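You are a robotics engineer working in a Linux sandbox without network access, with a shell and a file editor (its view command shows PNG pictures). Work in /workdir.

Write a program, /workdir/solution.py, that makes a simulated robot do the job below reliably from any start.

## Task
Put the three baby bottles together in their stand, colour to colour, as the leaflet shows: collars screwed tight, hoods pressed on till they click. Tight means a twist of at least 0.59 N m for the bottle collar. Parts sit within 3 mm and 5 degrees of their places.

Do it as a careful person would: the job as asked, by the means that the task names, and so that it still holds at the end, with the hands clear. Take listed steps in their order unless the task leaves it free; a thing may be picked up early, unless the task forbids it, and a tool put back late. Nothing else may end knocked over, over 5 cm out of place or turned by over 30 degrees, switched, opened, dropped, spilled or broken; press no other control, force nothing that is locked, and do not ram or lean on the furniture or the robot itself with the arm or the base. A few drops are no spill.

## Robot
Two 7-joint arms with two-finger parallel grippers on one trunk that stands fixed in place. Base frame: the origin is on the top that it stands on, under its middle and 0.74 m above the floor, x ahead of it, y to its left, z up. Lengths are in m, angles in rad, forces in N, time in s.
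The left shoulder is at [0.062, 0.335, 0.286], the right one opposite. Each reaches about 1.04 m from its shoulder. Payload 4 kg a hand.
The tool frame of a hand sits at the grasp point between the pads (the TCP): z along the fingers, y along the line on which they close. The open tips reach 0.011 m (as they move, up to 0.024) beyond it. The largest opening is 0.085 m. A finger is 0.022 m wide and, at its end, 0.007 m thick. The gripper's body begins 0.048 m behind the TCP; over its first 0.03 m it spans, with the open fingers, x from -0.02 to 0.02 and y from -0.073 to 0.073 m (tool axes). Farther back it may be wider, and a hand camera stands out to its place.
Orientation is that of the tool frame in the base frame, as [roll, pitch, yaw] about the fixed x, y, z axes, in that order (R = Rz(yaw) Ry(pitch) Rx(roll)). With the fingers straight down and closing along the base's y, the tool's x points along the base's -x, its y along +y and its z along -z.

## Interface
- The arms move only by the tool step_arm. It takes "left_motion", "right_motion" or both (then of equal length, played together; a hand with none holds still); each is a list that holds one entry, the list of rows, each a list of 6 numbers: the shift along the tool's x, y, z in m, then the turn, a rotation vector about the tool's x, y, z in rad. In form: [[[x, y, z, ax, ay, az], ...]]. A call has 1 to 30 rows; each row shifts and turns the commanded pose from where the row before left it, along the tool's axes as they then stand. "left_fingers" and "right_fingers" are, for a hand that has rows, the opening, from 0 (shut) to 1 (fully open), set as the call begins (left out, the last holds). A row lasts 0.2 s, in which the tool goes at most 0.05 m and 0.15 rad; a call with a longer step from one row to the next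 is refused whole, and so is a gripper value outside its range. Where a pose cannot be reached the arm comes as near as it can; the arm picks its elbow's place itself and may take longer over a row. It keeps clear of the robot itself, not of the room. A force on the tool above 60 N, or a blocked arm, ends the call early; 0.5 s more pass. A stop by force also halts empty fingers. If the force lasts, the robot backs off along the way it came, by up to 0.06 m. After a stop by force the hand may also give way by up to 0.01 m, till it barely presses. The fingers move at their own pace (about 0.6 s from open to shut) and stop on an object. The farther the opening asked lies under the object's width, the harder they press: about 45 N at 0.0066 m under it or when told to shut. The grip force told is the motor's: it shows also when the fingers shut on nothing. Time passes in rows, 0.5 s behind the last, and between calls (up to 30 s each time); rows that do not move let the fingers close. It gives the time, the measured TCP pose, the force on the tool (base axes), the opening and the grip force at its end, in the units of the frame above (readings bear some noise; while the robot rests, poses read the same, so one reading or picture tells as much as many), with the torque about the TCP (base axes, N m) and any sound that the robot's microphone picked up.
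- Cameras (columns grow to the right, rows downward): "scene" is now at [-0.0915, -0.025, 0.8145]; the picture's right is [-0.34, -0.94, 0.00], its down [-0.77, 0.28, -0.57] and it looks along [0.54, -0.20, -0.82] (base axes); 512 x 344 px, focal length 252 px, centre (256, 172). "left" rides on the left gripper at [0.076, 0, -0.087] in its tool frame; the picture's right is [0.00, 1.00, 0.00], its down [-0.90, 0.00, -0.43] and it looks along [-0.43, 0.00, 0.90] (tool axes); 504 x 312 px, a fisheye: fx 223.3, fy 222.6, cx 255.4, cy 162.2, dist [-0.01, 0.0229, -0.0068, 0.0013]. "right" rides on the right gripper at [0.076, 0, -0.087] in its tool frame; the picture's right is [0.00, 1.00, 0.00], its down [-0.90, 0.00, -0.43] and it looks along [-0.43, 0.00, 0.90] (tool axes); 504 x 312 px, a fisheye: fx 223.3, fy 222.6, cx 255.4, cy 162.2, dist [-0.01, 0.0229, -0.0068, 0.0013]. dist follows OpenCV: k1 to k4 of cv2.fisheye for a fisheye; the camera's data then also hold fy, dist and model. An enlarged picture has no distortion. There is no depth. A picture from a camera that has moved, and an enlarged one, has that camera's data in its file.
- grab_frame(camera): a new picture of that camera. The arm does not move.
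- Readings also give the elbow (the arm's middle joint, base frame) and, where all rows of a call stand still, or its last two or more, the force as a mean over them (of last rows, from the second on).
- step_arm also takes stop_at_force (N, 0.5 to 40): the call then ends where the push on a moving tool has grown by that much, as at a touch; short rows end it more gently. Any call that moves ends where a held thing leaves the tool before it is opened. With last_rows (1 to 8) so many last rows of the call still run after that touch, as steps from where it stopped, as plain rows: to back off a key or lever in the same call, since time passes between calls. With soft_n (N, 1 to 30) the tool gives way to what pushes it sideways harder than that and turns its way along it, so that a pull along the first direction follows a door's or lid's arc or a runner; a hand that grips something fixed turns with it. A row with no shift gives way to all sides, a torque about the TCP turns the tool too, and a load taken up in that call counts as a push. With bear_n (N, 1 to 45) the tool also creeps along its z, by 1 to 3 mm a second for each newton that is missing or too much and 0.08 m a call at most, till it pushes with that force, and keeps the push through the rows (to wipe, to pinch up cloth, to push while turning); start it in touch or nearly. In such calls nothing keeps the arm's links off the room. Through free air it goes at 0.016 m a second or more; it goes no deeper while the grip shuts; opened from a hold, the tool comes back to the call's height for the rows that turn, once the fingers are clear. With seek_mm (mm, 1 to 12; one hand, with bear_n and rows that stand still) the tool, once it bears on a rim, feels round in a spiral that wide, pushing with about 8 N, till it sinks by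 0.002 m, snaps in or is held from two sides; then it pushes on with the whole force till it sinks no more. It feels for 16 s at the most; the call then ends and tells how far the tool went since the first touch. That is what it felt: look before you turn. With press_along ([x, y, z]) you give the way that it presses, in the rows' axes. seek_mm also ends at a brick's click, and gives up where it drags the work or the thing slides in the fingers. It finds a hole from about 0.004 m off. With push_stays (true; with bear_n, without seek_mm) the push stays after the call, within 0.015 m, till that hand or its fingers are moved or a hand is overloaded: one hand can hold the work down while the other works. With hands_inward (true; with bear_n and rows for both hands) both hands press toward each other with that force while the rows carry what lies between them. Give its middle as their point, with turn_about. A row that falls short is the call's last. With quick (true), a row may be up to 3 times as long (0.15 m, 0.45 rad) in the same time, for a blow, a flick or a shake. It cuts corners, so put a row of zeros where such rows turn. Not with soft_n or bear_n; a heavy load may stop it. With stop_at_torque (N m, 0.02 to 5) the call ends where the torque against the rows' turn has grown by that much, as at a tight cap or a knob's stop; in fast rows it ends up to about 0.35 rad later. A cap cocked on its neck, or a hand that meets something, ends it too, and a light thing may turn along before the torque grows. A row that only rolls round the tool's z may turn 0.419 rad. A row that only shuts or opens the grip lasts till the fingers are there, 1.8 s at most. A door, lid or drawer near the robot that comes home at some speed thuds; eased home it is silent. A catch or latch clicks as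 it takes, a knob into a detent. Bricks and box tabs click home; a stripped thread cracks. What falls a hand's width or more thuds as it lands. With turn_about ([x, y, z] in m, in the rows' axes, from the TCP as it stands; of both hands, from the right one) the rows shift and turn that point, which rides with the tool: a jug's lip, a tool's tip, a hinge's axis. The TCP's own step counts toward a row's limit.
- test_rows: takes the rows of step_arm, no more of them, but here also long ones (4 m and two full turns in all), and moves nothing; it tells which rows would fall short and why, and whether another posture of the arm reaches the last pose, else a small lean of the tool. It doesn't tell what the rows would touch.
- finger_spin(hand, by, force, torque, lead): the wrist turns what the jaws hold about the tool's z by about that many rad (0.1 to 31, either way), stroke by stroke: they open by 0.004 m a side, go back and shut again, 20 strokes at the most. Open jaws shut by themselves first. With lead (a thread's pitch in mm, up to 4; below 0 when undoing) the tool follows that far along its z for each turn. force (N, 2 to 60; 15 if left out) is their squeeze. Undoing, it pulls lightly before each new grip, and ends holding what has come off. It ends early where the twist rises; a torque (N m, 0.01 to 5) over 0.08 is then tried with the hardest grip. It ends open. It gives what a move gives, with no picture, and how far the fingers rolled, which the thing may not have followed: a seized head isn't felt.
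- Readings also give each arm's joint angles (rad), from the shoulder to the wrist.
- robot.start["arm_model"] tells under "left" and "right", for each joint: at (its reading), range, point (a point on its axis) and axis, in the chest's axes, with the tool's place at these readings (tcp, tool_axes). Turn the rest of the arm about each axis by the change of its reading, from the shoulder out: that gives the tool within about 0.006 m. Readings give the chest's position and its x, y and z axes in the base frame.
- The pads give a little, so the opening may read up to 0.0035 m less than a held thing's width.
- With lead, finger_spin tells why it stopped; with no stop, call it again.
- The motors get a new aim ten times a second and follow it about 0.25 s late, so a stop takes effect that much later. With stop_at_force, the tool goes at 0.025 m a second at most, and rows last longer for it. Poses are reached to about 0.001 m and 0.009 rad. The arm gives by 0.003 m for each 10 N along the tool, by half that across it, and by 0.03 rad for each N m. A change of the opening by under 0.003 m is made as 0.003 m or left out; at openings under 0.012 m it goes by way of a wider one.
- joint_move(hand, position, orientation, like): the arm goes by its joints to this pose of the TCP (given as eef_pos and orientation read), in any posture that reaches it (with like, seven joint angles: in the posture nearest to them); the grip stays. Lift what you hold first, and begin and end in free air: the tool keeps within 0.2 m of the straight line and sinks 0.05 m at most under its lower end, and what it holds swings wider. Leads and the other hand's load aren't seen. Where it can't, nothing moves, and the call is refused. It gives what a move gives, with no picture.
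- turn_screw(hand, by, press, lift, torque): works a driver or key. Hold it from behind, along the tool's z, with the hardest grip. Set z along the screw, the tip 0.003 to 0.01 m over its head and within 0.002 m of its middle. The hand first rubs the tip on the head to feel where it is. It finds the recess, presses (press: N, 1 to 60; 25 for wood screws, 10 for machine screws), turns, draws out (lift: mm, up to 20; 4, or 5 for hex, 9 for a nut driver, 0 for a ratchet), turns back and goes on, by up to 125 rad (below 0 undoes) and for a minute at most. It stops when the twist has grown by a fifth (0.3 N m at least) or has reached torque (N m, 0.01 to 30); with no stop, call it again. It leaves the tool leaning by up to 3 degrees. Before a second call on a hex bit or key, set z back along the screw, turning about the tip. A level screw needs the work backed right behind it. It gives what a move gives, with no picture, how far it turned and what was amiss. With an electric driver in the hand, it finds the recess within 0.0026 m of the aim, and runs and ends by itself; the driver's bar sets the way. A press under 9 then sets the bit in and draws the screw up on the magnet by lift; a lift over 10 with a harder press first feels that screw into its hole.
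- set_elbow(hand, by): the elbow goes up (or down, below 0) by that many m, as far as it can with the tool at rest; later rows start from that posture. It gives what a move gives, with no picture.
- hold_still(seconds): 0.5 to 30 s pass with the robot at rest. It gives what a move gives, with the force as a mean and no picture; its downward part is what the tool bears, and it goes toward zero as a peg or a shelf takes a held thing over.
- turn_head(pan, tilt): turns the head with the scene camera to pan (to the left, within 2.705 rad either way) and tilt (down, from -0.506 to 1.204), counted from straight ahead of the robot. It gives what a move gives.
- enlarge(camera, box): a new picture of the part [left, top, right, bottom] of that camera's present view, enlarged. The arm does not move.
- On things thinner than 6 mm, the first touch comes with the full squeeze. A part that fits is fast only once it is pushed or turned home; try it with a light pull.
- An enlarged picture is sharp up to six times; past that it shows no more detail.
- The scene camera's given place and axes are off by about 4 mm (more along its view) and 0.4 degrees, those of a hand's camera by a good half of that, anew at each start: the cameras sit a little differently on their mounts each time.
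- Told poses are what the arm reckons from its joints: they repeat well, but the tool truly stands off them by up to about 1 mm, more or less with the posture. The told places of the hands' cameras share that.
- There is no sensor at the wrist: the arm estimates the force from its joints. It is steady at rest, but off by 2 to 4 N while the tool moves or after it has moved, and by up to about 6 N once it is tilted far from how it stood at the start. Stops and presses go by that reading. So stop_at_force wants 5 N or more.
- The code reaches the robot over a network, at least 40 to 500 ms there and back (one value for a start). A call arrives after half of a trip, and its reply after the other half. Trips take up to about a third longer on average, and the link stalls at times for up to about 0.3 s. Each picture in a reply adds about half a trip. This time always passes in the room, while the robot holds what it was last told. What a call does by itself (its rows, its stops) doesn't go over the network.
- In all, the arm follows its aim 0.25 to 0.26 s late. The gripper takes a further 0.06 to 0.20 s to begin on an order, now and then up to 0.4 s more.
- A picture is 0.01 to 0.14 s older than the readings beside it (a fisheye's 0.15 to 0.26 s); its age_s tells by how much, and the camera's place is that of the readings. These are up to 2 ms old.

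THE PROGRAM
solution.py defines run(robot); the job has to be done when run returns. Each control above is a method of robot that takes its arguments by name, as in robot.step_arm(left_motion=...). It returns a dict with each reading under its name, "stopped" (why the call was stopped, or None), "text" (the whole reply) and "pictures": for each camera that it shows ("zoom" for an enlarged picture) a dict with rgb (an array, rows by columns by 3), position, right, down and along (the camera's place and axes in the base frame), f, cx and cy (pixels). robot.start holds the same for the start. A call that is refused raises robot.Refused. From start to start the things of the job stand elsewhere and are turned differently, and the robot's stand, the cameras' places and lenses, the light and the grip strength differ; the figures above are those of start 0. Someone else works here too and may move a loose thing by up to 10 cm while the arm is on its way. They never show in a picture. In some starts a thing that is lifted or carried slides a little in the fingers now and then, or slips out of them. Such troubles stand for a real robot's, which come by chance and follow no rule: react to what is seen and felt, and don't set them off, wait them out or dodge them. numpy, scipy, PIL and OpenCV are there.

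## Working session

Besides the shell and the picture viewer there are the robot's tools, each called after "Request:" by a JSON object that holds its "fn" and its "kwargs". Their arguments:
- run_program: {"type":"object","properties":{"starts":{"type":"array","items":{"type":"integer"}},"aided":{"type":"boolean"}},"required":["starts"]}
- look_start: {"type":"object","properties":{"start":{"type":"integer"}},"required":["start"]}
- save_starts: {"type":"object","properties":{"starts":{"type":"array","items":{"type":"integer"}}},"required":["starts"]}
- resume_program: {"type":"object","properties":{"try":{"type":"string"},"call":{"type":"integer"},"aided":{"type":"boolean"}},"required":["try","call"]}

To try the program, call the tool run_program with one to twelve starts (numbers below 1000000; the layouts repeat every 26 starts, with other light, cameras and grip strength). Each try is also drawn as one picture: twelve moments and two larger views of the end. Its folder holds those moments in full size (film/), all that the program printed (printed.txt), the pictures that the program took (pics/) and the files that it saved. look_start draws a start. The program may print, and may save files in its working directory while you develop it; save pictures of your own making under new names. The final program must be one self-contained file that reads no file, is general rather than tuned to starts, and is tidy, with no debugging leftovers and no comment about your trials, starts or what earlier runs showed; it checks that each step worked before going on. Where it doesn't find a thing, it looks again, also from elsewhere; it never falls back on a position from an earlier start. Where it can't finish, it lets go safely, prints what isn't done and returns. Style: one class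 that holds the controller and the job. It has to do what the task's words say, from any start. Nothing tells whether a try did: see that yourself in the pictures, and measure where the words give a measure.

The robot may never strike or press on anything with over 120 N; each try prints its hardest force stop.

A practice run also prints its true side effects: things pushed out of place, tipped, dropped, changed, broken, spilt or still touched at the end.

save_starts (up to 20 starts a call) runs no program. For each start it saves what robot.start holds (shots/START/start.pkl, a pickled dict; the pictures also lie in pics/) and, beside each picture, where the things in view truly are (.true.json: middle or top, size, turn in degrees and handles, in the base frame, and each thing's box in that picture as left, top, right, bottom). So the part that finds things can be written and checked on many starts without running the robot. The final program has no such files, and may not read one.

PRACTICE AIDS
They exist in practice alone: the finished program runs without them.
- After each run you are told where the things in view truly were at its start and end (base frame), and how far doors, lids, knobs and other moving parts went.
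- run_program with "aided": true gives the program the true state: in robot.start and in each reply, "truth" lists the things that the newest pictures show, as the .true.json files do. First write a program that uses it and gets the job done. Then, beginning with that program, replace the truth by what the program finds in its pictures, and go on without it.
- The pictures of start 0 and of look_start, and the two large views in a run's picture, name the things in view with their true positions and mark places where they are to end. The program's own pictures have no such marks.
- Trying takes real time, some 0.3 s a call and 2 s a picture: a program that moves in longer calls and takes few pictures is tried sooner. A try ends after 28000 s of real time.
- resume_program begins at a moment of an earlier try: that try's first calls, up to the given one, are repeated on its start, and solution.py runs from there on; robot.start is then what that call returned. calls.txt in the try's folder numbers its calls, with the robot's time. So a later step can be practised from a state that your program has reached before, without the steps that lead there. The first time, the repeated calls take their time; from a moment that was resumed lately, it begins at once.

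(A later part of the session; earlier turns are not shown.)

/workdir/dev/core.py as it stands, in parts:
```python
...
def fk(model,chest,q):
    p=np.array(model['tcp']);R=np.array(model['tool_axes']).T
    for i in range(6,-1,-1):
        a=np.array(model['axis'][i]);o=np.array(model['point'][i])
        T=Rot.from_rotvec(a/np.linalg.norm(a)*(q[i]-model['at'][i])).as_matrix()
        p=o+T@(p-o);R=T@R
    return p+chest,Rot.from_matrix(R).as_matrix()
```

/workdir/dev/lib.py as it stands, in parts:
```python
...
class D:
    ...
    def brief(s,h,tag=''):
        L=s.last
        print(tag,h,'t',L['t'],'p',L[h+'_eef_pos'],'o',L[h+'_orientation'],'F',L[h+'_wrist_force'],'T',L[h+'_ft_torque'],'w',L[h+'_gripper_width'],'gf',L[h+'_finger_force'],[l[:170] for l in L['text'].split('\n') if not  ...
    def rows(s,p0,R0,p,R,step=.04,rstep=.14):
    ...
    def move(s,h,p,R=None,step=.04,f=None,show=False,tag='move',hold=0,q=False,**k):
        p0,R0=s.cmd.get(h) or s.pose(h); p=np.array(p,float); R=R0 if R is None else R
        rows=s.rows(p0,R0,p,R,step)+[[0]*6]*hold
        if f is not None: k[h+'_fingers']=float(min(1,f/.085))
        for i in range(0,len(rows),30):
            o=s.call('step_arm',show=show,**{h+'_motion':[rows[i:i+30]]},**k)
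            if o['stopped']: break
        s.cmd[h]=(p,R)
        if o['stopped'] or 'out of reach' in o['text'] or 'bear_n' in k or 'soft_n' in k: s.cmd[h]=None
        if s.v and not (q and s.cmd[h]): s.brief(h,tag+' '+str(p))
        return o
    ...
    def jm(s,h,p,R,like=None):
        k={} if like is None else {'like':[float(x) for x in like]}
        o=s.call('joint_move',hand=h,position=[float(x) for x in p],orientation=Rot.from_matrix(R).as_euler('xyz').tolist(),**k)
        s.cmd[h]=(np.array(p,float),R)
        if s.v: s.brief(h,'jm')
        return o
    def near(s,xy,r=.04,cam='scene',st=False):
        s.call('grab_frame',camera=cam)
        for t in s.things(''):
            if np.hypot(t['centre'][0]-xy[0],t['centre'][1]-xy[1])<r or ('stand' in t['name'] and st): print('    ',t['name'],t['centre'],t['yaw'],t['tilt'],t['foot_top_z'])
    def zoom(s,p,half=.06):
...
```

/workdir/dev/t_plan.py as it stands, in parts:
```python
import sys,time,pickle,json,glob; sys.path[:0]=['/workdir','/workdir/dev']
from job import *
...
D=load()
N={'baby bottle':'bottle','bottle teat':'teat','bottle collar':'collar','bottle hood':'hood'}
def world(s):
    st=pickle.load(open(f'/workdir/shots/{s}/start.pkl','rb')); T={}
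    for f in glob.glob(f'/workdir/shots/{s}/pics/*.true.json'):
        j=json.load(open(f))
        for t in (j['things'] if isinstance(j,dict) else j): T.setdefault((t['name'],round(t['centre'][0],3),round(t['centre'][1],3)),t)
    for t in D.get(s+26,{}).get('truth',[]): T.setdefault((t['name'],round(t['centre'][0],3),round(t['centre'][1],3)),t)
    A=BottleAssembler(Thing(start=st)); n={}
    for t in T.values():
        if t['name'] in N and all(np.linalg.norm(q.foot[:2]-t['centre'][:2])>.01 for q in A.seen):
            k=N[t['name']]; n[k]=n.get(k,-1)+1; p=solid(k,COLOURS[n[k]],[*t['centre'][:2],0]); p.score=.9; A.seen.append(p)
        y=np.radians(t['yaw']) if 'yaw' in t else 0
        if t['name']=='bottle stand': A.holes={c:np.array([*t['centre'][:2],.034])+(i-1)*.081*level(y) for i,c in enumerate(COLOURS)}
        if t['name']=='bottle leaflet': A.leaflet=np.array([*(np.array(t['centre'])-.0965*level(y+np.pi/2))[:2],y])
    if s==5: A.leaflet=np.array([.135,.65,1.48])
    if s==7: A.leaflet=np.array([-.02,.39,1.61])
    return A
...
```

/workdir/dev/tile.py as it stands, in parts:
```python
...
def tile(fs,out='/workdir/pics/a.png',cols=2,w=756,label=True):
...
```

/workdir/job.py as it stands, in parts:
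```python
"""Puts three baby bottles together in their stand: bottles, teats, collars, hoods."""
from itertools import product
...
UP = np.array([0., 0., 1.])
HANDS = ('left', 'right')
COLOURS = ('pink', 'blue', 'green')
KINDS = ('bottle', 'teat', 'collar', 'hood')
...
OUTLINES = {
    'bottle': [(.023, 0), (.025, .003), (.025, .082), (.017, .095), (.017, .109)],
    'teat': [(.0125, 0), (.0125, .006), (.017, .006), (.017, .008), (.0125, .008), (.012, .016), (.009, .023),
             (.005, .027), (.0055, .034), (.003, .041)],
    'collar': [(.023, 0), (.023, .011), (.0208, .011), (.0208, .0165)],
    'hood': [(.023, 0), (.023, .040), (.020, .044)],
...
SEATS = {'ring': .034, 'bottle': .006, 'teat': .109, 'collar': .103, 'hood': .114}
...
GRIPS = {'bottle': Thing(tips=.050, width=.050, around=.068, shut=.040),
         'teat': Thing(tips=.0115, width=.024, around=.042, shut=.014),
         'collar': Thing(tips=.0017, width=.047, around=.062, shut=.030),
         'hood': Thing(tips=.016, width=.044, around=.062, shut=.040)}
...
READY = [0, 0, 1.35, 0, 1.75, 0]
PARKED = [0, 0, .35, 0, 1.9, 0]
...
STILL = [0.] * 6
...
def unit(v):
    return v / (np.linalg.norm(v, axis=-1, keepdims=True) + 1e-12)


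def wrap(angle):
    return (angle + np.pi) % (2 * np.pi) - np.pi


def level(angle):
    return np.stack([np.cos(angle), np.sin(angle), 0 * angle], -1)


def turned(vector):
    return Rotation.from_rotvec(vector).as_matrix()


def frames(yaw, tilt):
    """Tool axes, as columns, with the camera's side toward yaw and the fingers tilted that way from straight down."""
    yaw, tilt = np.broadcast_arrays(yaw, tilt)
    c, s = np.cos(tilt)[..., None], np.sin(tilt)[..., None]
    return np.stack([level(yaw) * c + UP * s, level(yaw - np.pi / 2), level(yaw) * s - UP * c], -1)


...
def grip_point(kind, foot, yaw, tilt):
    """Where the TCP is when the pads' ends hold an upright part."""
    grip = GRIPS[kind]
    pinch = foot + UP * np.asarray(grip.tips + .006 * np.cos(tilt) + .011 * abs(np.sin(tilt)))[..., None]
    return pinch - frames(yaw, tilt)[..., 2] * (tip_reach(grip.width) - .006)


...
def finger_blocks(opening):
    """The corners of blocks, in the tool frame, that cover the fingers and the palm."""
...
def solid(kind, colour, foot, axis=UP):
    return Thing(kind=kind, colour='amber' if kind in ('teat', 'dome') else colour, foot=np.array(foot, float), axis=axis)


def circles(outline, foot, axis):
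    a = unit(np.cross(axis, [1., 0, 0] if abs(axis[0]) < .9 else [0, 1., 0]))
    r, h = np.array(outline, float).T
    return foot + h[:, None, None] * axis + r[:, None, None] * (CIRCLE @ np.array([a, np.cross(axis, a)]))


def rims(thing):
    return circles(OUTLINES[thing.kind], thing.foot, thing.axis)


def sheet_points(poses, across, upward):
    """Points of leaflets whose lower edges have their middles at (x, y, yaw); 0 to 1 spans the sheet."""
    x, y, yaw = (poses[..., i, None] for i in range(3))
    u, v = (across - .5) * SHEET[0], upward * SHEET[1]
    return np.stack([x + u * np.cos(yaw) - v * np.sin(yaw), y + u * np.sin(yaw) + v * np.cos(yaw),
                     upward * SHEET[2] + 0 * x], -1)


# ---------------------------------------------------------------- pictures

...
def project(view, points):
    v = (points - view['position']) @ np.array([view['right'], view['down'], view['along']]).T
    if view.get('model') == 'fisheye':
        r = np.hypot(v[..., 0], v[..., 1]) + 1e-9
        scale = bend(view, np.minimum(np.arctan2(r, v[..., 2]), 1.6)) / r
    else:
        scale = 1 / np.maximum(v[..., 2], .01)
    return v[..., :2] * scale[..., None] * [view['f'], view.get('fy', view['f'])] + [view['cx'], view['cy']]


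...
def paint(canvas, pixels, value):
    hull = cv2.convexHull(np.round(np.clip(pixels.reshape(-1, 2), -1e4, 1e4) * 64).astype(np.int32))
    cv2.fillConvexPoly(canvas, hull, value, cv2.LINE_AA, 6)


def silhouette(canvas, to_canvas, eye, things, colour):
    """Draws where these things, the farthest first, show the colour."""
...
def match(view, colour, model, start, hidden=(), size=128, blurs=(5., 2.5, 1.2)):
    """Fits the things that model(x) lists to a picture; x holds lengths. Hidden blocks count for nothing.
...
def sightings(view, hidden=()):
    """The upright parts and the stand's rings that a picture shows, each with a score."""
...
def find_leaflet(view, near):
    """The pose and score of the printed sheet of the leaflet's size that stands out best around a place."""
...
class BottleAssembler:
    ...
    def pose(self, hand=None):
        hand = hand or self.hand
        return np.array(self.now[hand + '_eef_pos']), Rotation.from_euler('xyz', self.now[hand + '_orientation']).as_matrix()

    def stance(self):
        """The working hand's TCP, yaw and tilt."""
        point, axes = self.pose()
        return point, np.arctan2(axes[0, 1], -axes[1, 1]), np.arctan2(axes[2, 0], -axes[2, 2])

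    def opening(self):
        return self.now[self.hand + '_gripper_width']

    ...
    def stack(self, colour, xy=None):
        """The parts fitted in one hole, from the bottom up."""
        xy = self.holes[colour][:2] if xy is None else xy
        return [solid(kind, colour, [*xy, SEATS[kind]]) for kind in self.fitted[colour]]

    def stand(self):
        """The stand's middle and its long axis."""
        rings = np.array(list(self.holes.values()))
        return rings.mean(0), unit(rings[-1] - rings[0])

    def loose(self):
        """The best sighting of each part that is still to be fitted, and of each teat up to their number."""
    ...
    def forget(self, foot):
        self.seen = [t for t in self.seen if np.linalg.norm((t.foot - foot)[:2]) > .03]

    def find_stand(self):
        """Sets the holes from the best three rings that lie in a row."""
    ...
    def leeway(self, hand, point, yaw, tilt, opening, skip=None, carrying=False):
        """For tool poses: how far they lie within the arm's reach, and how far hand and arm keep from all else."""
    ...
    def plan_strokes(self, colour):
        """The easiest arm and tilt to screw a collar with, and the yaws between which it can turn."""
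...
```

```bash
cd /workdir; cat >> job.py <<'E'

    # ------------------------------------------------------------ moving

    def play(self, rows, opening=None, **options):
        """Plays rows with the working hand; tells why they ended early, if they did."""
        if opening is not None:
            options[self.hand + '_fingers'] = min(float(opening) / .085, 1.)
        for i in range(0, len(rows), 30):
            reply = self.call('step_arm', **{self.hand + '_motion': [np.array(rows[i:i + 30], float).tolist()]}, **options)
            if reply['stopped']:
                return reply['stopped']
        return None

    def rows_through(self, poses, step=.045):
        (point, axes), rows = self.pose(), []
        for goal, goal_axes in poses:
            shift, turn = goal - point, Rotation.from_matrix(axes.T @ goal_axes).as_rotvec()
            count = int(max(np.linalg.norm(shift) / step, np.linalg.norm(turn) / .145)) + 1
            for _ in range(count):
                rows.append([*(shift @ axes / count), *(turn / count)])
                axes = axes @ turned(turn / count)
            point = goal
        return rows

    def glide(self, point, axes=None, opening=None, via=(), within=.003, step=.045, **options):
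        """Moves through free air, then corrects until the TCP is that near the point."""
        axes = self.pose()[1] if axes is None else axes
        for _ in range(4):
            stopped = self.play(self.rows_through([*via, (point, axes)], step) + [STILL] * 2, opening, **options)
            if stopped:
                raise RuntimeError(f'a move was stopped: {stopped}')
            here, turn = self.pose()
            miss = np.linalg.norm(here - point) + .05 * Rotation.from_matrix(turn.T @ axes).magnitude()
            if miss < within or miss > .04:
                break
            via, opening = (), None
        if miss > max(2 * within, .004):
            raise RuntimeError(f'the arm fell {miss * 1000:.0f} mm short')

    def travel(self, point, yaw, tilt, opening=None, within=.004):
        """Goes to a pose by the shortest of a family of arcs around the shoulder that keeps clear of everything."""
        hand, shoulder = self.hand, self.shoulders[self.hand]
        start, goal = (np.array([np.linalg.norm((p - shoulder)[:2]), self.bearing(hand, p), p[2],
                                 wrap(a - self.bearing(hand, p)), b]) for p, a, b in (self.stance(), (point, yaw, tilt)))
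        share = np.linspace(0, 1, 31)
        paths = []
        for lift, swing, rising in product((0, .04, .08, .14, .22), (0, .06, -.06, .14, -.14), (0, .2)):
            across = np.clip((share - rising) / (1 - 2 * rising), 0, 1)
            path = start + (goal - start) * across[:, None]
            path[:, 0] += swing * np.sin(np.pi * across)
            top = max(start[2], goal[2]) + lift
            path[:, 2] = (np.interp(share, [0, rising, 1 - rising, 1], [start[2], top, top, goal[2]]) if rising
                          else path[:, 2] + lift * np.sin(np.pi * share) ** .5)
            paths.append(path)

        def unfold(path):
            r, bearing, z, roll, lean = np.moveaxis(path, -1, 0)
            return shoulder * [1, 1, 0] + level(bearing) * r[..., None] + UP * z[..., None], bearing + roll, lean

        points, yaws, tilts = unfold(np.array(paths))
        reach, gap = self.leeway(hand, points, yaws, tilts, max(opening or 0, self.opening()), carrying=True)
        beats = np.maximum(np.linalg.norm(np.diff(points, axis=1), axis=-1) / .04,
                           np.hypot(np.diff(yaws), np.diff(tilts)) / .13)
        harm = sum(np.maximum(np.minimum(m[:, [0, -1]].min(1) - .002, floor) - m.min(1), 0) for m, floor in ((gap, .008), (reach, 0)))
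        cost = beats.sum(1) + 8 * (beats * np.maximum(1 - gap[:, 1:] / .035, 0) ** 2).sum(1) + 1e4 * harm
        best = cost.argmin()
        if harm[best] > .012:
            raise RuntimeError('no clear way there')
        clock = np.r_[0, np.cumsum(beats[best] + 1e-6)]
        ticks = np.linspace(0, clock[-1], int(clock[-1]) + 2)[1:-1]
        points, yaws, tilts = unfold(np.stack([np.interp(ticks, clock, column) for column in paths[best].T], -1))
        self.glide(point, frames(yaw, tilt), opening, list(zip(points, frames(yaws, tilts))), within)

    def posture(self, hand, angles):
        """The TCP, the tool axes and all joint angles of a posture that faces the way the arm first did."""
        model = self.models[hand]
        angles = [self.homes[hand] * model['axis'][0][2], *angles]
        point, axes = np.array(model['tcp']), np.array(model['tool_axes']).T
        for i in reversed(range(7)):
            turn = turned(unit(np.array(model['axis'][i])) * (angles[i] - model['at'][i]))
            point, axes = model['point'][i] + turn @ (point - model['point'][i]), turn @ axes
        return point + self.chest, axes, angles

    def fold(self, hand, angles):
        point, axes, angles = self.posture(hand, angles)
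        self.call('joint_move', hand=hand, position=point.tolist(), like=[float(a) for a in angles],
                  orientation=Rotation.from_matrix(axes).as_euler('xyz').tolist())

    def park(self):
        if self.hand:
            self.travel(self.posture(self.hand, READY)[0], self.homes[self.hand], 0., within=.02)
            self.fold(self.hand, PARKED)
            self.hand = None

    def bring_out(self, hand):
        if hand != self.hand:
            self.park()
            self.fold(hand, READY)
            self.hand = hand

    def rise(self, by, opening=None):
        self.glide(self.pose()[0] + by * UP, opening=opening, within=.02)

    def bear(self, force, count, **options):
        """Presses straight down for that many rows."""
        return self.play([STILL] * count, bear_n=force, press_along=(-UP @ self.pose()[1]).tolist(), **options)

    # ------------------------------------------------------------ looking

    def camera_at(self, point, axes):
        lens = self.lenses[self.hand]
        return {**lens, 'position': point + axes @ lens['position'], **{k: axes @ lens[k] for k in ('right', 'down', 'along')}}

    def picture(self, box):
        """An enlarged picture of the working hand's camera, with the camera's true place."""
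        view = dict(self.call('enlarge', camera=self.hand, box=[int(v) for v in box])['pictures']['zoom'])
        shift, turn = np.split(self.mount_errors.get(self.hand, np.zeros(6)), 2)
        axes = self.pose()[1]
        view['position'] = view['position'] + axes @ shift
        view.update({k: turned(axes @ turn) @ view[k] for k in ('right', 'down', 'along')})
        return view

    def close_up(self, things, margin):
        camera = self.camera_at(*self.pose())
        pixels = np.concatenate([project(camera, rims(t)).reshape(-1, 2) for t in things])
        margin *= camera['f'] / np.linalg.norm(things[-1].foot - camera['position'])
        limits = np.array(camera['rgb'].shape[1::-1])
        return self.picture([*np.clip(pixels.min(0) - margin, 0, limits - 40), *np.clip(pixels.max(0) + margin, 40, limits)])

    def in_hand(self, point, axes):
        return solid(self.held.kind, self.held.colour, point + axes @ self.held.foot, axes @ self.held.axis)

    def hiding(self, target, point, axes, opening, held=True):
        """Blocks that cover, from a hand pose, whatever may hide the target or be taken for it."""
        blocks = [point + block @ axes.T for block in finger_blocks(opening)]
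        eye = self.camera_at(point, axes)['position']
        others = [self.in_hand(point, axes)] if self.held and held else []
        for thing in self.loose() + [t for c in self.holes for t in self.stack(c) + [solid('ring', c, self.holes[c])]]:
            in_front = np.linalg.norm(rims(thing).mean((0, 1)) - eye) < np.linalg.norm(target.foot - eye)
            itself = held and np.linalg.norm((thing.foot - target.foot)[:2]) < .03
            if not itself and (thing.colour == target.colour or in_front and thing.kind != 'ring'):
                others.append(thing)
        for thing in others:
            outline = [(r + .003, z + .003 * np.sign(z - .005)) for r, z in OUTLINES[thing.kind]]
            blocks.append(circles(outline, thing.foot, thing.axis))
        return blocks

    def viewpoint(self, things, hover, yaw, tilt, opening):
        """The place near the hover point from which the hand's camera sees the topmost of these things best."""
        top, axes = things[-1], frames(yaw, tilt)
        shifts = np.array(list(product((0, .02, -.02, .04, -.04, .065, -.065, .09, -.09, .12, -.12), (0, .06, -.06), (0, .03, .07))))
        points = hover + shifts @ np.array([level(yaw), level(yaw + np.pi / 2), UP])
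        reach, gap = self.leeway(self.hand, points, np.full(len(points), yaw), np.full(len(points), tilt), opening, carrying=True)
        costs = 6 * np.linalg.norm(shifts, axis=1) + 100 * np.maximum(.012 - gap, 0) + 300 * np.maximum(.002 - reach, 0)
        best = (np.inf, hover)
        for cost, point in sorted(zip(costs, points), key=lambda pair: pair[0]):
            if cost >= best[0]:
                break
            camera = self.camera_at(point, axes)
            sight = unit(rims(top).mean((0, 1)) - camera['position'])
            drawn = silhouette(np.zeros(camera['rgb'].shape[:2], np.uint8), lambda p: project(camera, p),
                               camera['position'], [top], top.colour)
            free = np.pad(np.ones(np.array(drawn.shape) - 60, np.uint8), 30)
            for block in self.hiding(top, point, axes, opening):
                paint(free, project(camera, block), 0)
            cost += 4 * (1 - (drawn * free).sum() / (drawn.sum() + 1)) + 2 * max(np.arccos(sight @ camera['along']) - .35, 0)
            if top.kind == 'bottle':
                cost += 8 * max(.45 - np.arccos(min(abs(sight @ top.axis), 1)), 0)
            if cost < best[0]:
                best = (cost, point)
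        return best[1]

    def locate(self, things):
        """Looks closely at a part, or at a ring with what stands in it, and fits where they stand."""
        top = things[-1]
        view = self.close_up([t for t in things if t.colour == top.colour], .022)
        hidden = self.hiding(top, *self.pose(), self.opening())
        with_ring = len(things) > 1 and things[0].colour == top.colour

        def model(x):
            return [solid(t.kind, t.colour, [*(x[2:] if with_ring and t.kind == 'ring' else x[:2]), t.foot[2]], t.axis) for t in things]

        rough = match(view, top.colour, lambda x: model(np.r_[x, x]), top.foot[:2], hidden, 64, (6., 3., 1.2))
        fit = match(view, top.colour, model, np.tile(rough.x, 1 + with_ring), hidden, blurs=(2.5, 1.2))
        fit.view = view
        return fit

    def inspect(self, things, hover, yaw, tilt, opening=None):
        """Goes to see these things from near a hover point, and gives their fit."""
        self.travel(self.viewpoint(things, hover, yaw, tilt, opening or self.opening()), yaw, tilt, opening)
        return self.locate(things)

    def pile(self, colour):
        """What can be seen at a hole, the topmost thing last."""
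        things = [solid('ring', colour, self.holes[colour])] + self.stack(colour)
        if things[-1].kind == 'collar':
            things[-2] = solid('dome', colour, things[-2].foot)
        return things

    def calibrate(self):
        """Finds how the hand's camera truly sits, by viewing one thing with the wrist turned several ways."""
        targets = [[p] for p in self.loose() if p.kind != 'bottle']
        targets += [self.pile(c) for c in self.holes if self.fitted[c][-1:] != ['bottle']]
        choices = []
        for things, tilt in product(targets, (0., .4, -.35)):
            top, poses = things[-1], []
            for (back, rise), roll in product(((-.005, .07), (.06, .09)), np.linspace(-2.2, 2.2, 9)):
                yaw = self.bearing(self.hand, top.foot) + roll
                point = top.foot + UP * (OUTLINES[top.kind][-1][1] + rise) - (back + .1 * tilt) * level(yaw)
                poses.append((point, yaw))
            points, yaws = map(np.array, zip(*poses))
            reach, gap = self.leeway(self.hand, points, yaws, np.full(len(yaws), tilt), .085)
            usable = ((reach > .005) & (gap > .015)).reshape(2, -1)
            worth = usable.sum() - 8 * abs(tilt) + 2 * (top.kind in ('ring', 'collar'))
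            if usable.any(1).all():
                rounds = [np.flatnonzero(row) + len(row) * i for i, row in enumerate(usable)]
                picks = [r[np.round(np.linspace(0, len(r) - 1, 3)).astype(int)] for r in rounds]
                choices.append((worth, things, tilt, [poses[i] for i in sorted({*picks[0], *picks[1]}, key=lambda i: (i % 9, i))]))
        if not choices:
            raise RuntimeError('nothing in reach to check the camera on')
        _, things, tilt, poses = max(choices, key=lambda c: c[0])
        system, sides = [np.c_[np.diag([.1] * 3 + [.05] * 3), np.zeros((6, 2))]], [np.zeros(6)]
        for point, yaw in poses:
            self.travel(point, yaw, tilt, .085)
            fit = self.locate(things)
            if fit.score < .7:
                self.lost(things[-1])
            things, axes = fit.things, self.pose()[1]
            if fit.shown > .8:
                sight = rims(things[-1]).mean((0, 1)) - fit.view['position']
                onto_level = np.c_[np.eye(2), -sight[:2] / sight[2]] @ axes
                system.append(np.c_[onto_level, onto_level @ np.cross(np.eye(3), sight @ axes).T, -np.eye(2)])
                sides.append(-things[-1].foot[:2])
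        system, sides = np.vstack(system), np.concatenate(sides)
        errors = np.linalg.lstsq(system, sides, rcond=None)[0]
        self.misfit = (system @ errors - sides)[6:]
        if len(sides) < 12 or abs(self.misfit).max() > .001:
            raise RuntimeError('the views for checking the camera disagree')
        self.mount_errors[self.hand] = errors[:6]

    def gauge(self):
        """Measures how the held part sits between the fingers."""
        point, axes = self.pose()
        was = self.in_hand(point, axes)
        view = self.close_up([was], .012)
        hidden = self.hiding(was, point, axes, self.opening(), held=False)
        ahead = np.cross(axes[:, 1], was.axis)
        pinch = GRIPS[was.kind].tips + .006

        def model(x):
            axis = turned(axes[:, 1] * x[3] / .02) @ was.axis
            foot = was.foot + x[0] * ahead + x[1] * axes[:, 1] + x[2] * was.axis + pinch * (was.axis - axis)
            return [solid(was.kind, was.colour, foot, axis)]

        plain = match(view, was.colour, lambda x: model([*x, 0, 0]), [0, 0], hidden)
        full = match(view, was.colour, model, [*plain.x, 0, 0], hidden, blurs=(2.5, 1.2))
        self.gauged = plain, full
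        if plain.score > .8 and was.kind != 'bottle':
            self.held.foot = self.held.foot + plain.x[0] * ahead @ axes

    def survey(self, pan):
        """Looks over the table with the scene camera."""
        self.park()
        self.call('turn_head', pan=float(np.clip(pan, -2.7, 2.7)), tilt=1.05)
        whole = self.call('grab_frame', camera='scene')['pictures']['scene']
        height, width = whole['rgb'].shape[:2]
        views = [dict(self.call('enlarge', camera='scene', box=[int(v) for v in (x * width, y * height, (x + .4) * width, (y + .4) * height)])['pictures']['zoom'])
                 for x, y in product((0, .3, .6), repeat=2)]
        if self.leaflet is None:
            sure = sorted((t for view in views for t in sightings(view) if t.kind in ('collar', 'hood', 'ring')), key=lambda t: -t.score)
            if sure:
                pose, score = find_leaflet(whole, np.median([t.foot for t in sure[:12]], axis=0))
                self.leaflet = pose if score > .7 else None
        for view in views:
            self.note(view)

    def note(self, view, hidden=()):
        """Keeps what a picture shows of loose parts."""
        hidden = list(hidden) + [rims(t) for c in self.holes for t in self.stack(c)]
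        if self.leaflet is not None:
            hidden += [sheet_points(self.leaflet, np.array([a, a + .25] * 2), np.array([0, 0, 1, 1.])) for a in np.arange(4) / 4]
        self.seen += sightings(view, hidden)
        if not self.holes:
            self.find_stand()

    def look_around(self):
        point, axes = self.pose()
        height, width = self.lenses[self.hand]['rgb'].shape[:2]
        for x, y in product((.1, .45), (0, .33)):
            view = self.picture([x * width, y * height, (x + .45) * width, (y + .5) * height])
            self.note(view, [point + block @ axes.T for block in finger_blocks(self.opening())])

    def look_from(self, hand, point, yaw, tilt):
        reach, gap = self.leeway(hand, point, np.array(yaw), np.array(tilt), .085)
        if reach > 0 and gap > .01:
            self.bring_out(hand)
            self.travel(point, yaw, tilt, .085)
            self.look_around()

    def search(self, found, near=None):
        """Looks from more and more places until found() holds."""
        def looks():
            if near is not None and self.hand:
                bearing = self.bearing(self.hand, near)
                far = np.clip(np.linalg.norm((near - self.shoulders[self.hand])[:2]), .3, .55)
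                yield self.look_from(self.hand, self.shoulders[self.hand] * [1, 1, 0] + far * level(bearing) + .3 * UP, bearing, .15)
            if near is not None or not self.seen:
                yield self.survey(self.first_pan)
            if self.leaflet is None:
                for side in (.8, -.8):
                    yield self.survey(self.first_pan + side)
            known = [t.foot for t in self.loose()] + list(self.holes.values())
            middle = np.median(known, axis=0) if known else np.zeros(3)
            for hand in sorted(HANDS, key=lambda h: np.linalg.norm(self.shoulders[h] - middle)):
                for side, (far, tilt) in product((0, .7, -.7), ((.33, .05), (.45, .5))):
                    bearing = self.bearing(hand, middle) + side
                    yield self.look_from(hand, self.shoulders[hand] * [1, 1, 0] + far * level(bearing) + .42 * UP, bearing, tilt)
            for side in (.8, -.8):
                yield self.survey(self.first_pan + side)
        return found() or any(found() for _ in looks())

    def all_found(self):
        return bool(self.holes) and len(self.loose()) + sum(map(len, self.fitted.values())) == len(KINDS) * len(COLOURS)

    def lost(self, thing):
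        """Looks for what isn't where it was seen, then has the step begin anew."""
        self.forget(thing.foot)
        self.search(self.all_found, thing.foot)
        raise RuntimeError(f'the {thing.colour} {thing.kind} was not where it had been seen')

    # ------------------------------------------------------------ handling parts

    def take(self, part, yaw, tilt):
        grip, rise = GRIPS[part.kind], .09 if part.kind == 'bottle' else .07
        fit = self.inspect([part], grip_point(part.kind, part.foot, yaw, tilt) + rise * UP, yaw, tilt, grip.around)
        if fit.score < .7:
            self.lost(part)
        self.forget(part.foot)
        part.foot, part.score = fit.things[0].foot, 1.
        self.seen.append(part)
        point, axes = grip_point(part.kind, part.foot, yaw, tilt), frames(yaw, tilt)
        if self.leeway(self.hand, point, np.array(yaw), np.array(tilt), grip.around, part.foot)[1] < -.002:
            raise RuntimeError(f'no room for the fingers at the {part.kind}')
        over = OUTLINES[part.kind][-1][1] - grip.tips + .012
        self.travel(point + over * UP, yaw, tilt, within=.002)
        self.glide(point, axes, within=.001, stop_at_force=12)
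        self.play([STILL] * 2, grip.shut)
        if abs(self.opening() - grip.width) > .005:
            self.play([STILL], grip.around)
            self.rise(rise)
            raise RuntimeError(f'the fingers missed the {part.kind}')
        point, axes = self.pose()
        self.held = solid(part.kind, part.colour, (part.foot - point) @ axes * [1, 0, 1], UP @ axes)
        self.forget(part.foot)
        self.rise(.085 if part.kind == 'bottle' else .06)

    def let_go(self):
        self.play([STILL], GRIPS[self.held.kind].width + .012)
        self.held = None

    def foot_height(self):
        return self.in_hand(*self.pose()).foot[2]

    def put(self, colour, yaw, tilt):
        """Sets the held part in its place on the bottle of this colour."""
        kind = self.held.kind
        seat, top = {'bottle': (.006, .034), 'teat': (.109, .115), 'collar': (.109, .15), 'hood': (.119, .15)}[kind]
        axes = frames(yaw, tilt)
        pile = self.pile(colour)
        hover = np.array([*self.holes[colour][:2], max(top + .03, .135)]) - axes @ self.held.foot
        fit = self.inspect(pile, hover, yaw, tilt)
        if fit.score < .65:
            raise RuntimeError('the stand is not where it was')
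        self.holes[colour] = fit.things[0].foot
        self.gauge()
        target = fit.things[-1].foot * [1, 1, 0] - axes @ self.held.foot
        self.glide(target + (seat + .012 if kind != 'bottle' else top + .008) * UP, axes, via=[(np.r_[target[:2], self.pose()[0][2]], axes), (target + (top + .006) * UP, axes)], within=.0005, step=.02)
        self.bear(8, 14 if kind == 'bottle' else 8)
        if self.foot_height() > seat + .002:
            self.bear(12, 5, seek_mm=4)
        if self.foot_height() > seat + .002:
            raise RuntimeError(f'the {kind} does not go in')
        if kind == 'hood':
            self.bear(28, 8)
        self.let_go()
        self.fitted[colour].append(kind)
        self.rise(.075)

    def screw(self, colour):
        plan = self.plan_strokes(colour)
        self.bring_out(plan.hand)
        if plan.hand not in self.mount_errors:
            self.calibrate()
        foot = np.array([*self.holes[colour][:2], .107])
        fit = self.inspect(self.pile(colour), grip_point('collar', foot, plan.first, plan.tilt) + .07 * UP, plan.first, plan.tilt, .058)
        foot[:2] = fit.things[-1].foot[:2]
        point = grip_point('collar', foot, plan.first, plan.tilt)
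        self.travel(point + .055 * UP, plan.first, plan.tilt)
        self.glide(point, frames(plan.first, plan.tilt), within=.001, stop_at_force=12)
        for stroke in range(int(22 / (plan.first - plan.last)) + 1):
            self.play([STILL] * 2, .03)
            self.bear(25, 5)
            point, axes = self.pose()
            count = int((plan.first - plan.last) / .14)
            stopped = self.play([[0, 0, 0, *(-.14 * UP @ axes)]] * count, bear_n=25, press_along=(-UP @ axes).tolist(),
                                turn_about=((foot - point) @ axes).tolist(), stop_at_torque=.2)
            self.play([STILL], .058)
            yaws = np.linspace(plan.first - wrap(plan.first - self.stance()[1] - np.pi) - np.pi, plan.first, 12)[1:]
            foot[2] = max(.102, foot[2] - .0035 * count * .14 / 6.28)
            poses = [(grip_point('collar', foot, y, plan.tilt), frames(y, plan.tilt)) for y in yaws]
            self.glide(*poses[-1], via=poses[:-1], within=.001)
            if stopped:
                break
        self.rise(.075)

    # ------------------------------------------------------------ the job

    def fit_next(self, kind):
        plans = [(self.plan(part, np.array([*self.holes[c][:2], SEATS[kind]])), c)
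                 for part in self.loose() if part.kind == kind for c in COLOURS
                 if part.colour in (c, 'amber') and len(self.fitted[c]) == KINDS.index(kind)]
        plan, colour = min(plans, key=lambda p: p[0].cost)
        self.bring_out(plan.hand)
        if plan.hand not in self.mount_errors:
            self.calibrate()
        self.take(plan.part, plan.take, plan.tilt)
        self.put(colour, plan.give, plan.tilt)
        if kind == 'collar':
            self.screw(colour)

    def run(self):
        for self.hand in HANDS:
            self.rise(.36 - self.pose()[0][2])
        for hand in HANDS:
            self.fold(hand, READY)
            self.fold(hand, PARKED)
        self.hand = None
        self.search(self.all_found)
        for kind in KINDS:
            for _ in range(3):
                self.fit_next(kind)
        self.park()


def run(robot):
    BottleAssembler(robot).run()
E
cat > dev/wrap.py <<'E'
"""dev wrapper: logs everything to log.txt, compares with truth, saves fits"""
import sys,pickle,time,traceback
sys.path.insert(0,'/workdir')
import job
from job import *
np.set_printoptions(precision=4,suppress=True,linewidth=200)
N={'bottle':'baby bottle','teat':'bottle teat','dome':'bottle teat','collar':'bottle collar','hood':'bottle hood','ring':'bottle stand'}
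class Dev(job.BottleAssembler):
    def __init__(s,robot):
        s.f=open('log.txt','w'); s.n=0; s.truth=robot.start.get('truth') or []; s.fits=[]; s.t0=time.time()
        super().__init__(robot)
    def log(s,*a): print(*a,file=s.f,flush=True)
    def call(s,name,**k):
        s.n+=1
        r=super().call(name,**k)
        if r.get('truth'): s.truth=r['truth']
        h=s.hand or k.get('hand')
        if name in('step_arm','joint_move') and h:
            o={a:(round(b,3) if isinstance(b,float) else b) for a,b in k.items() if 'motion' not in a and a not in('press_along','turn_about','like','orientation','position')}
            rows=k.get(h+'_motion',[[]])[0]
            extra=[l[:150] for l in r['text'].split('\n') if not l.startswith(('t:','left_','right_','chest','head')) and 'joints allow' not in l and l.strip()]
            p,R=s.pose(h)
            s.log('  #%d %.0fs %s %d %s p%s yaw%.2f tilt%.3f F%s T%s w%.4f g%.0f'%(s.n,r['t'],name[:4]+h[0],len(rows),o or '',p,np.arctan2(R[0,1],-R[1,1]),np.arctan2(R[2,0],-R[2,2]),np.round(r[h+'_wrist_force'],0),np.round(r[h+'_ft_torque'],2),r[h+'_gripper_width'],r[h+'_finger_force']),np.round(r[h+'_joint angles'],1) if len(rows)>12 else '',extra or '')
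        return r
    def true(s,kind,xy):
        T=[t for t in s.truth if t['name']==N[kind]]
        if not T: return None
        if kind=='ring':
            t=T[0]; T=[dict(t,centre=np.array(t['centre'])+k*.081*level(np.radians(t['yaw']))) for k in(-1,0,1)]
        return min(T,key=lambda t:np.linalg.norm(np.array(t['centre'][:2])-xy[:2]))
    def show(s,tag,fit):
        top=fit.things[-1]; t=s.true(top.kind,top.foot)
        mid=top.foot+top.axis*OUTLINES[top.kind][-1][1]/2
        s.log('  FIT%d %s %s %s score %.2f shown %.2f x%s'%(len(s.fits),tag,top.colour,top.kind,fit.score,fit.shown,np.round(fit.x*1000,1)),'' if t is None else 'err%s true foot %s tilt %s est foot %.4f tilt %.1f'%(np.round((mid[:2]-t['centre'][:2])*1000,1),t['foot_top_z'][0],t['tilt'],top.foot[2],np.degrees(np.arccos(min(1,top.axis[2])))))
        a,b,c=fit.canvas; im=(np.dstack([(1-c)*.5,b*c,a])*255).astype(np.uint8); cv2.putText(im,'%d %.2f'%(len(s.fits),fit.score),(0,10),0,.35,(255,255,255)); s.fits.append(cv2.resize(im,(128,128)))
    def locate(s,things,*a,**k):
        fit=super().locate(things,*a,**k); s.show('locate',fit); return fit
    def gauge(s):
        r=super().gauge()
        for g in s.gauged: s.show('gauge',g)
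        return r
    def calibrate(s):
        s.log('== calibrate',s.hand)
        try: super().calibrate()
        finally: s.log('  mount',s.mount_errors.get(s.hand,np.zeros(1))*1000,'misfit',np.round(getattr(s,'misfit',np.zeros(1))*1000,2))
    def state(s,xy,r=.04):
        s.log('  TRUE',[(t['name'].split()[-1],t['centre'],t['yaw'],t['tilt'],t['foot_top_z'][0]) for t in s.truth if np.linalg.norm(np.array(t['centre'][:2])-xy[:2])<r or 'stand' in t['name']])
    def search(s,found,near=None):
        r=super().search(found,near); s.log('== search',r,'leaflet',s.leaflet,'holes',s.holes)
        for p in s.loose():
            t=s.true(p.kind,p.foot); s.log('    ',p.colour,p.kind,p.foot[:2],'%.2f'%p.score,t and np.round((p.foot[:2]-t['centre'][:2])*1000))
        return r
    def run(s):
        try: super().run()
        except BaseException:
            s.log(traceback.format_exc()); print(traceback.format_exc()[-400:])
        finally:
            if s.fits:
                F=s.fits+[s.fits[0]*0]*(-len(s.fits)%12); cv2.imwrite('fits.png',np.vstack([np.hstack(F[i:i+12]) for i in range(0,len(F),12)]))
            print('real %.0fs'%(time.time()-s.t0),{c:len(v) for c,v in s.fitted.items()},sorted(s.tight))
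def logged(name):
    def f(s,*a,**k):
        s.log('==',name,*[(x.colour,x.kind,x.foot) if hasattr(x,'foot') else np.round(x,2) if isinstance(x,float) else x for x in a if not callable(x)])
        return getattr(job.BottleAssembler,name)(s,*a,**k)
    setattr(Dev,name,f)
for n in ('take','put','screw','tighten','snap','survey','look_from','lost','bring_out','recover'):
    if hasattr(job.BottleAssembler,n): logged(n)
def run(robot): Dev(robot).run()
E
cat > solution.py <<'E'
import sys; sys.path.insert(0,'/workdir/dev')
from wrap import run as go
def run(robot): go(robot)
E
python3 -c "import job"
```

```text
(no output)
```

Request:
{"fn": "run_program", "kwargs": {"starts": [45], "aided": true}}

```text
start 45: the program ran to its end; ended at 493 s after 229 calls; force stops 0; side effects: fb collar green is still touched; picture: runs/020_start45/film.png
truly, at the start (base frame, m): bottle stand middle [0.396, -0.364, 0.017], turned -46.0 degrees; baby bottle middle [0.638, -0.427, 0.055], turned -91.0 degrees; bottle teat middle [0.236, -0.417, 0.021], turned -22.0 degrees; baby bottle middle [0.54, -0.359, 0.055], turned 96.0 degrees; bottle teat middle [0.346, -0.496, 0.021], turned 80.0 degrees; baby bottle middle [0.41, -0.685, 0.055], turned 25.0 degrees; bottle teat middle [0.541, -0.59, 0.021], turned -160.0 degrees; bottle collar middle [0.391, -0.554, 0.009], turned -138.0 degrees; bottle hood middle [0.132, -0.112, 0.022], turned 166.0 degrees; bottle collar middle [0.209, -0.07, 0.009], turned 18.0 degrees; bottle hood middle [0.216, -0.182, 0.022], turned -23.0 degrees; bottle collar middle [0.375, -0.226, 0.009], turned 142.0 degrees; bottle hood middle [0.085, -0.211, 0.022], turned -133.0 degrees; bottle leaflet middle [0.664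, -0.239, 0.133], turned -44.0 degrees
truly, at the end (base frame, m): bottle stand middle [0.399, -0.344, 0.017], turned -52.0 degrees; baby bottle middle [0.349, -0.279, 0.061], turned -77.0 degrees; bottle teat middle [0.45, -0.41, 0.13], turned -9.0 degrees; baby bottle middle [0.4, -0.344, 0.061], turned 94.0 degrees; bottle teat middle [0.349, -0.279, 0.129], turned 111.0 degrees; baby bottle middle [0.45, -0.41, 0.061], turned 66.0 degrees; bottle teat middle [0.4, -0.344, 0.129], turned -148.0 degrees; bottle collar middle [0.349, -0.279, 0.111], turned 64.0 degrees; bottle hood middle [0.132, -0.112, 0.022], turned 166.0 degrees; bottle collar middle [0.4, -0.344, 0.111], turned 129.0 degrees; bottle hood middle [0.216, -0.182, 0.022], turned -23.0 degrees; bottle collar middle [0.447, -0.407, 0.126], turned 64.0 degrees; bottle hood middle [0.085, -0.211, 0.022], turned -133.0 degrees; bottle leaflet middle [0.664, -0.239, 0.133], turned -44.0 degrees
 line 955, in fit_next
    self.put(colour, plan.give, plan.tilt)
    ~~~~~~~~^^^^^^^^^^^^^^^^^^^^^^^^^^^^^^
  File "/workdir/dev/wrap.py", line 64, in f
    return getattr(job.BottleAssembler,name)(s,*a,**k)
           ~~~~~~~~~~~~~~~~~~~~~~~~~~~~~~~~~^^^^^^^^^^
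  File "/workdir/job.py", line 910, in put
    raise RuntimeError(f'the {kind} does not go in')
RuntimeError: the collar does not go in

real 477s {'pink': 3, 'blue': 3, 'green': 2} []
```

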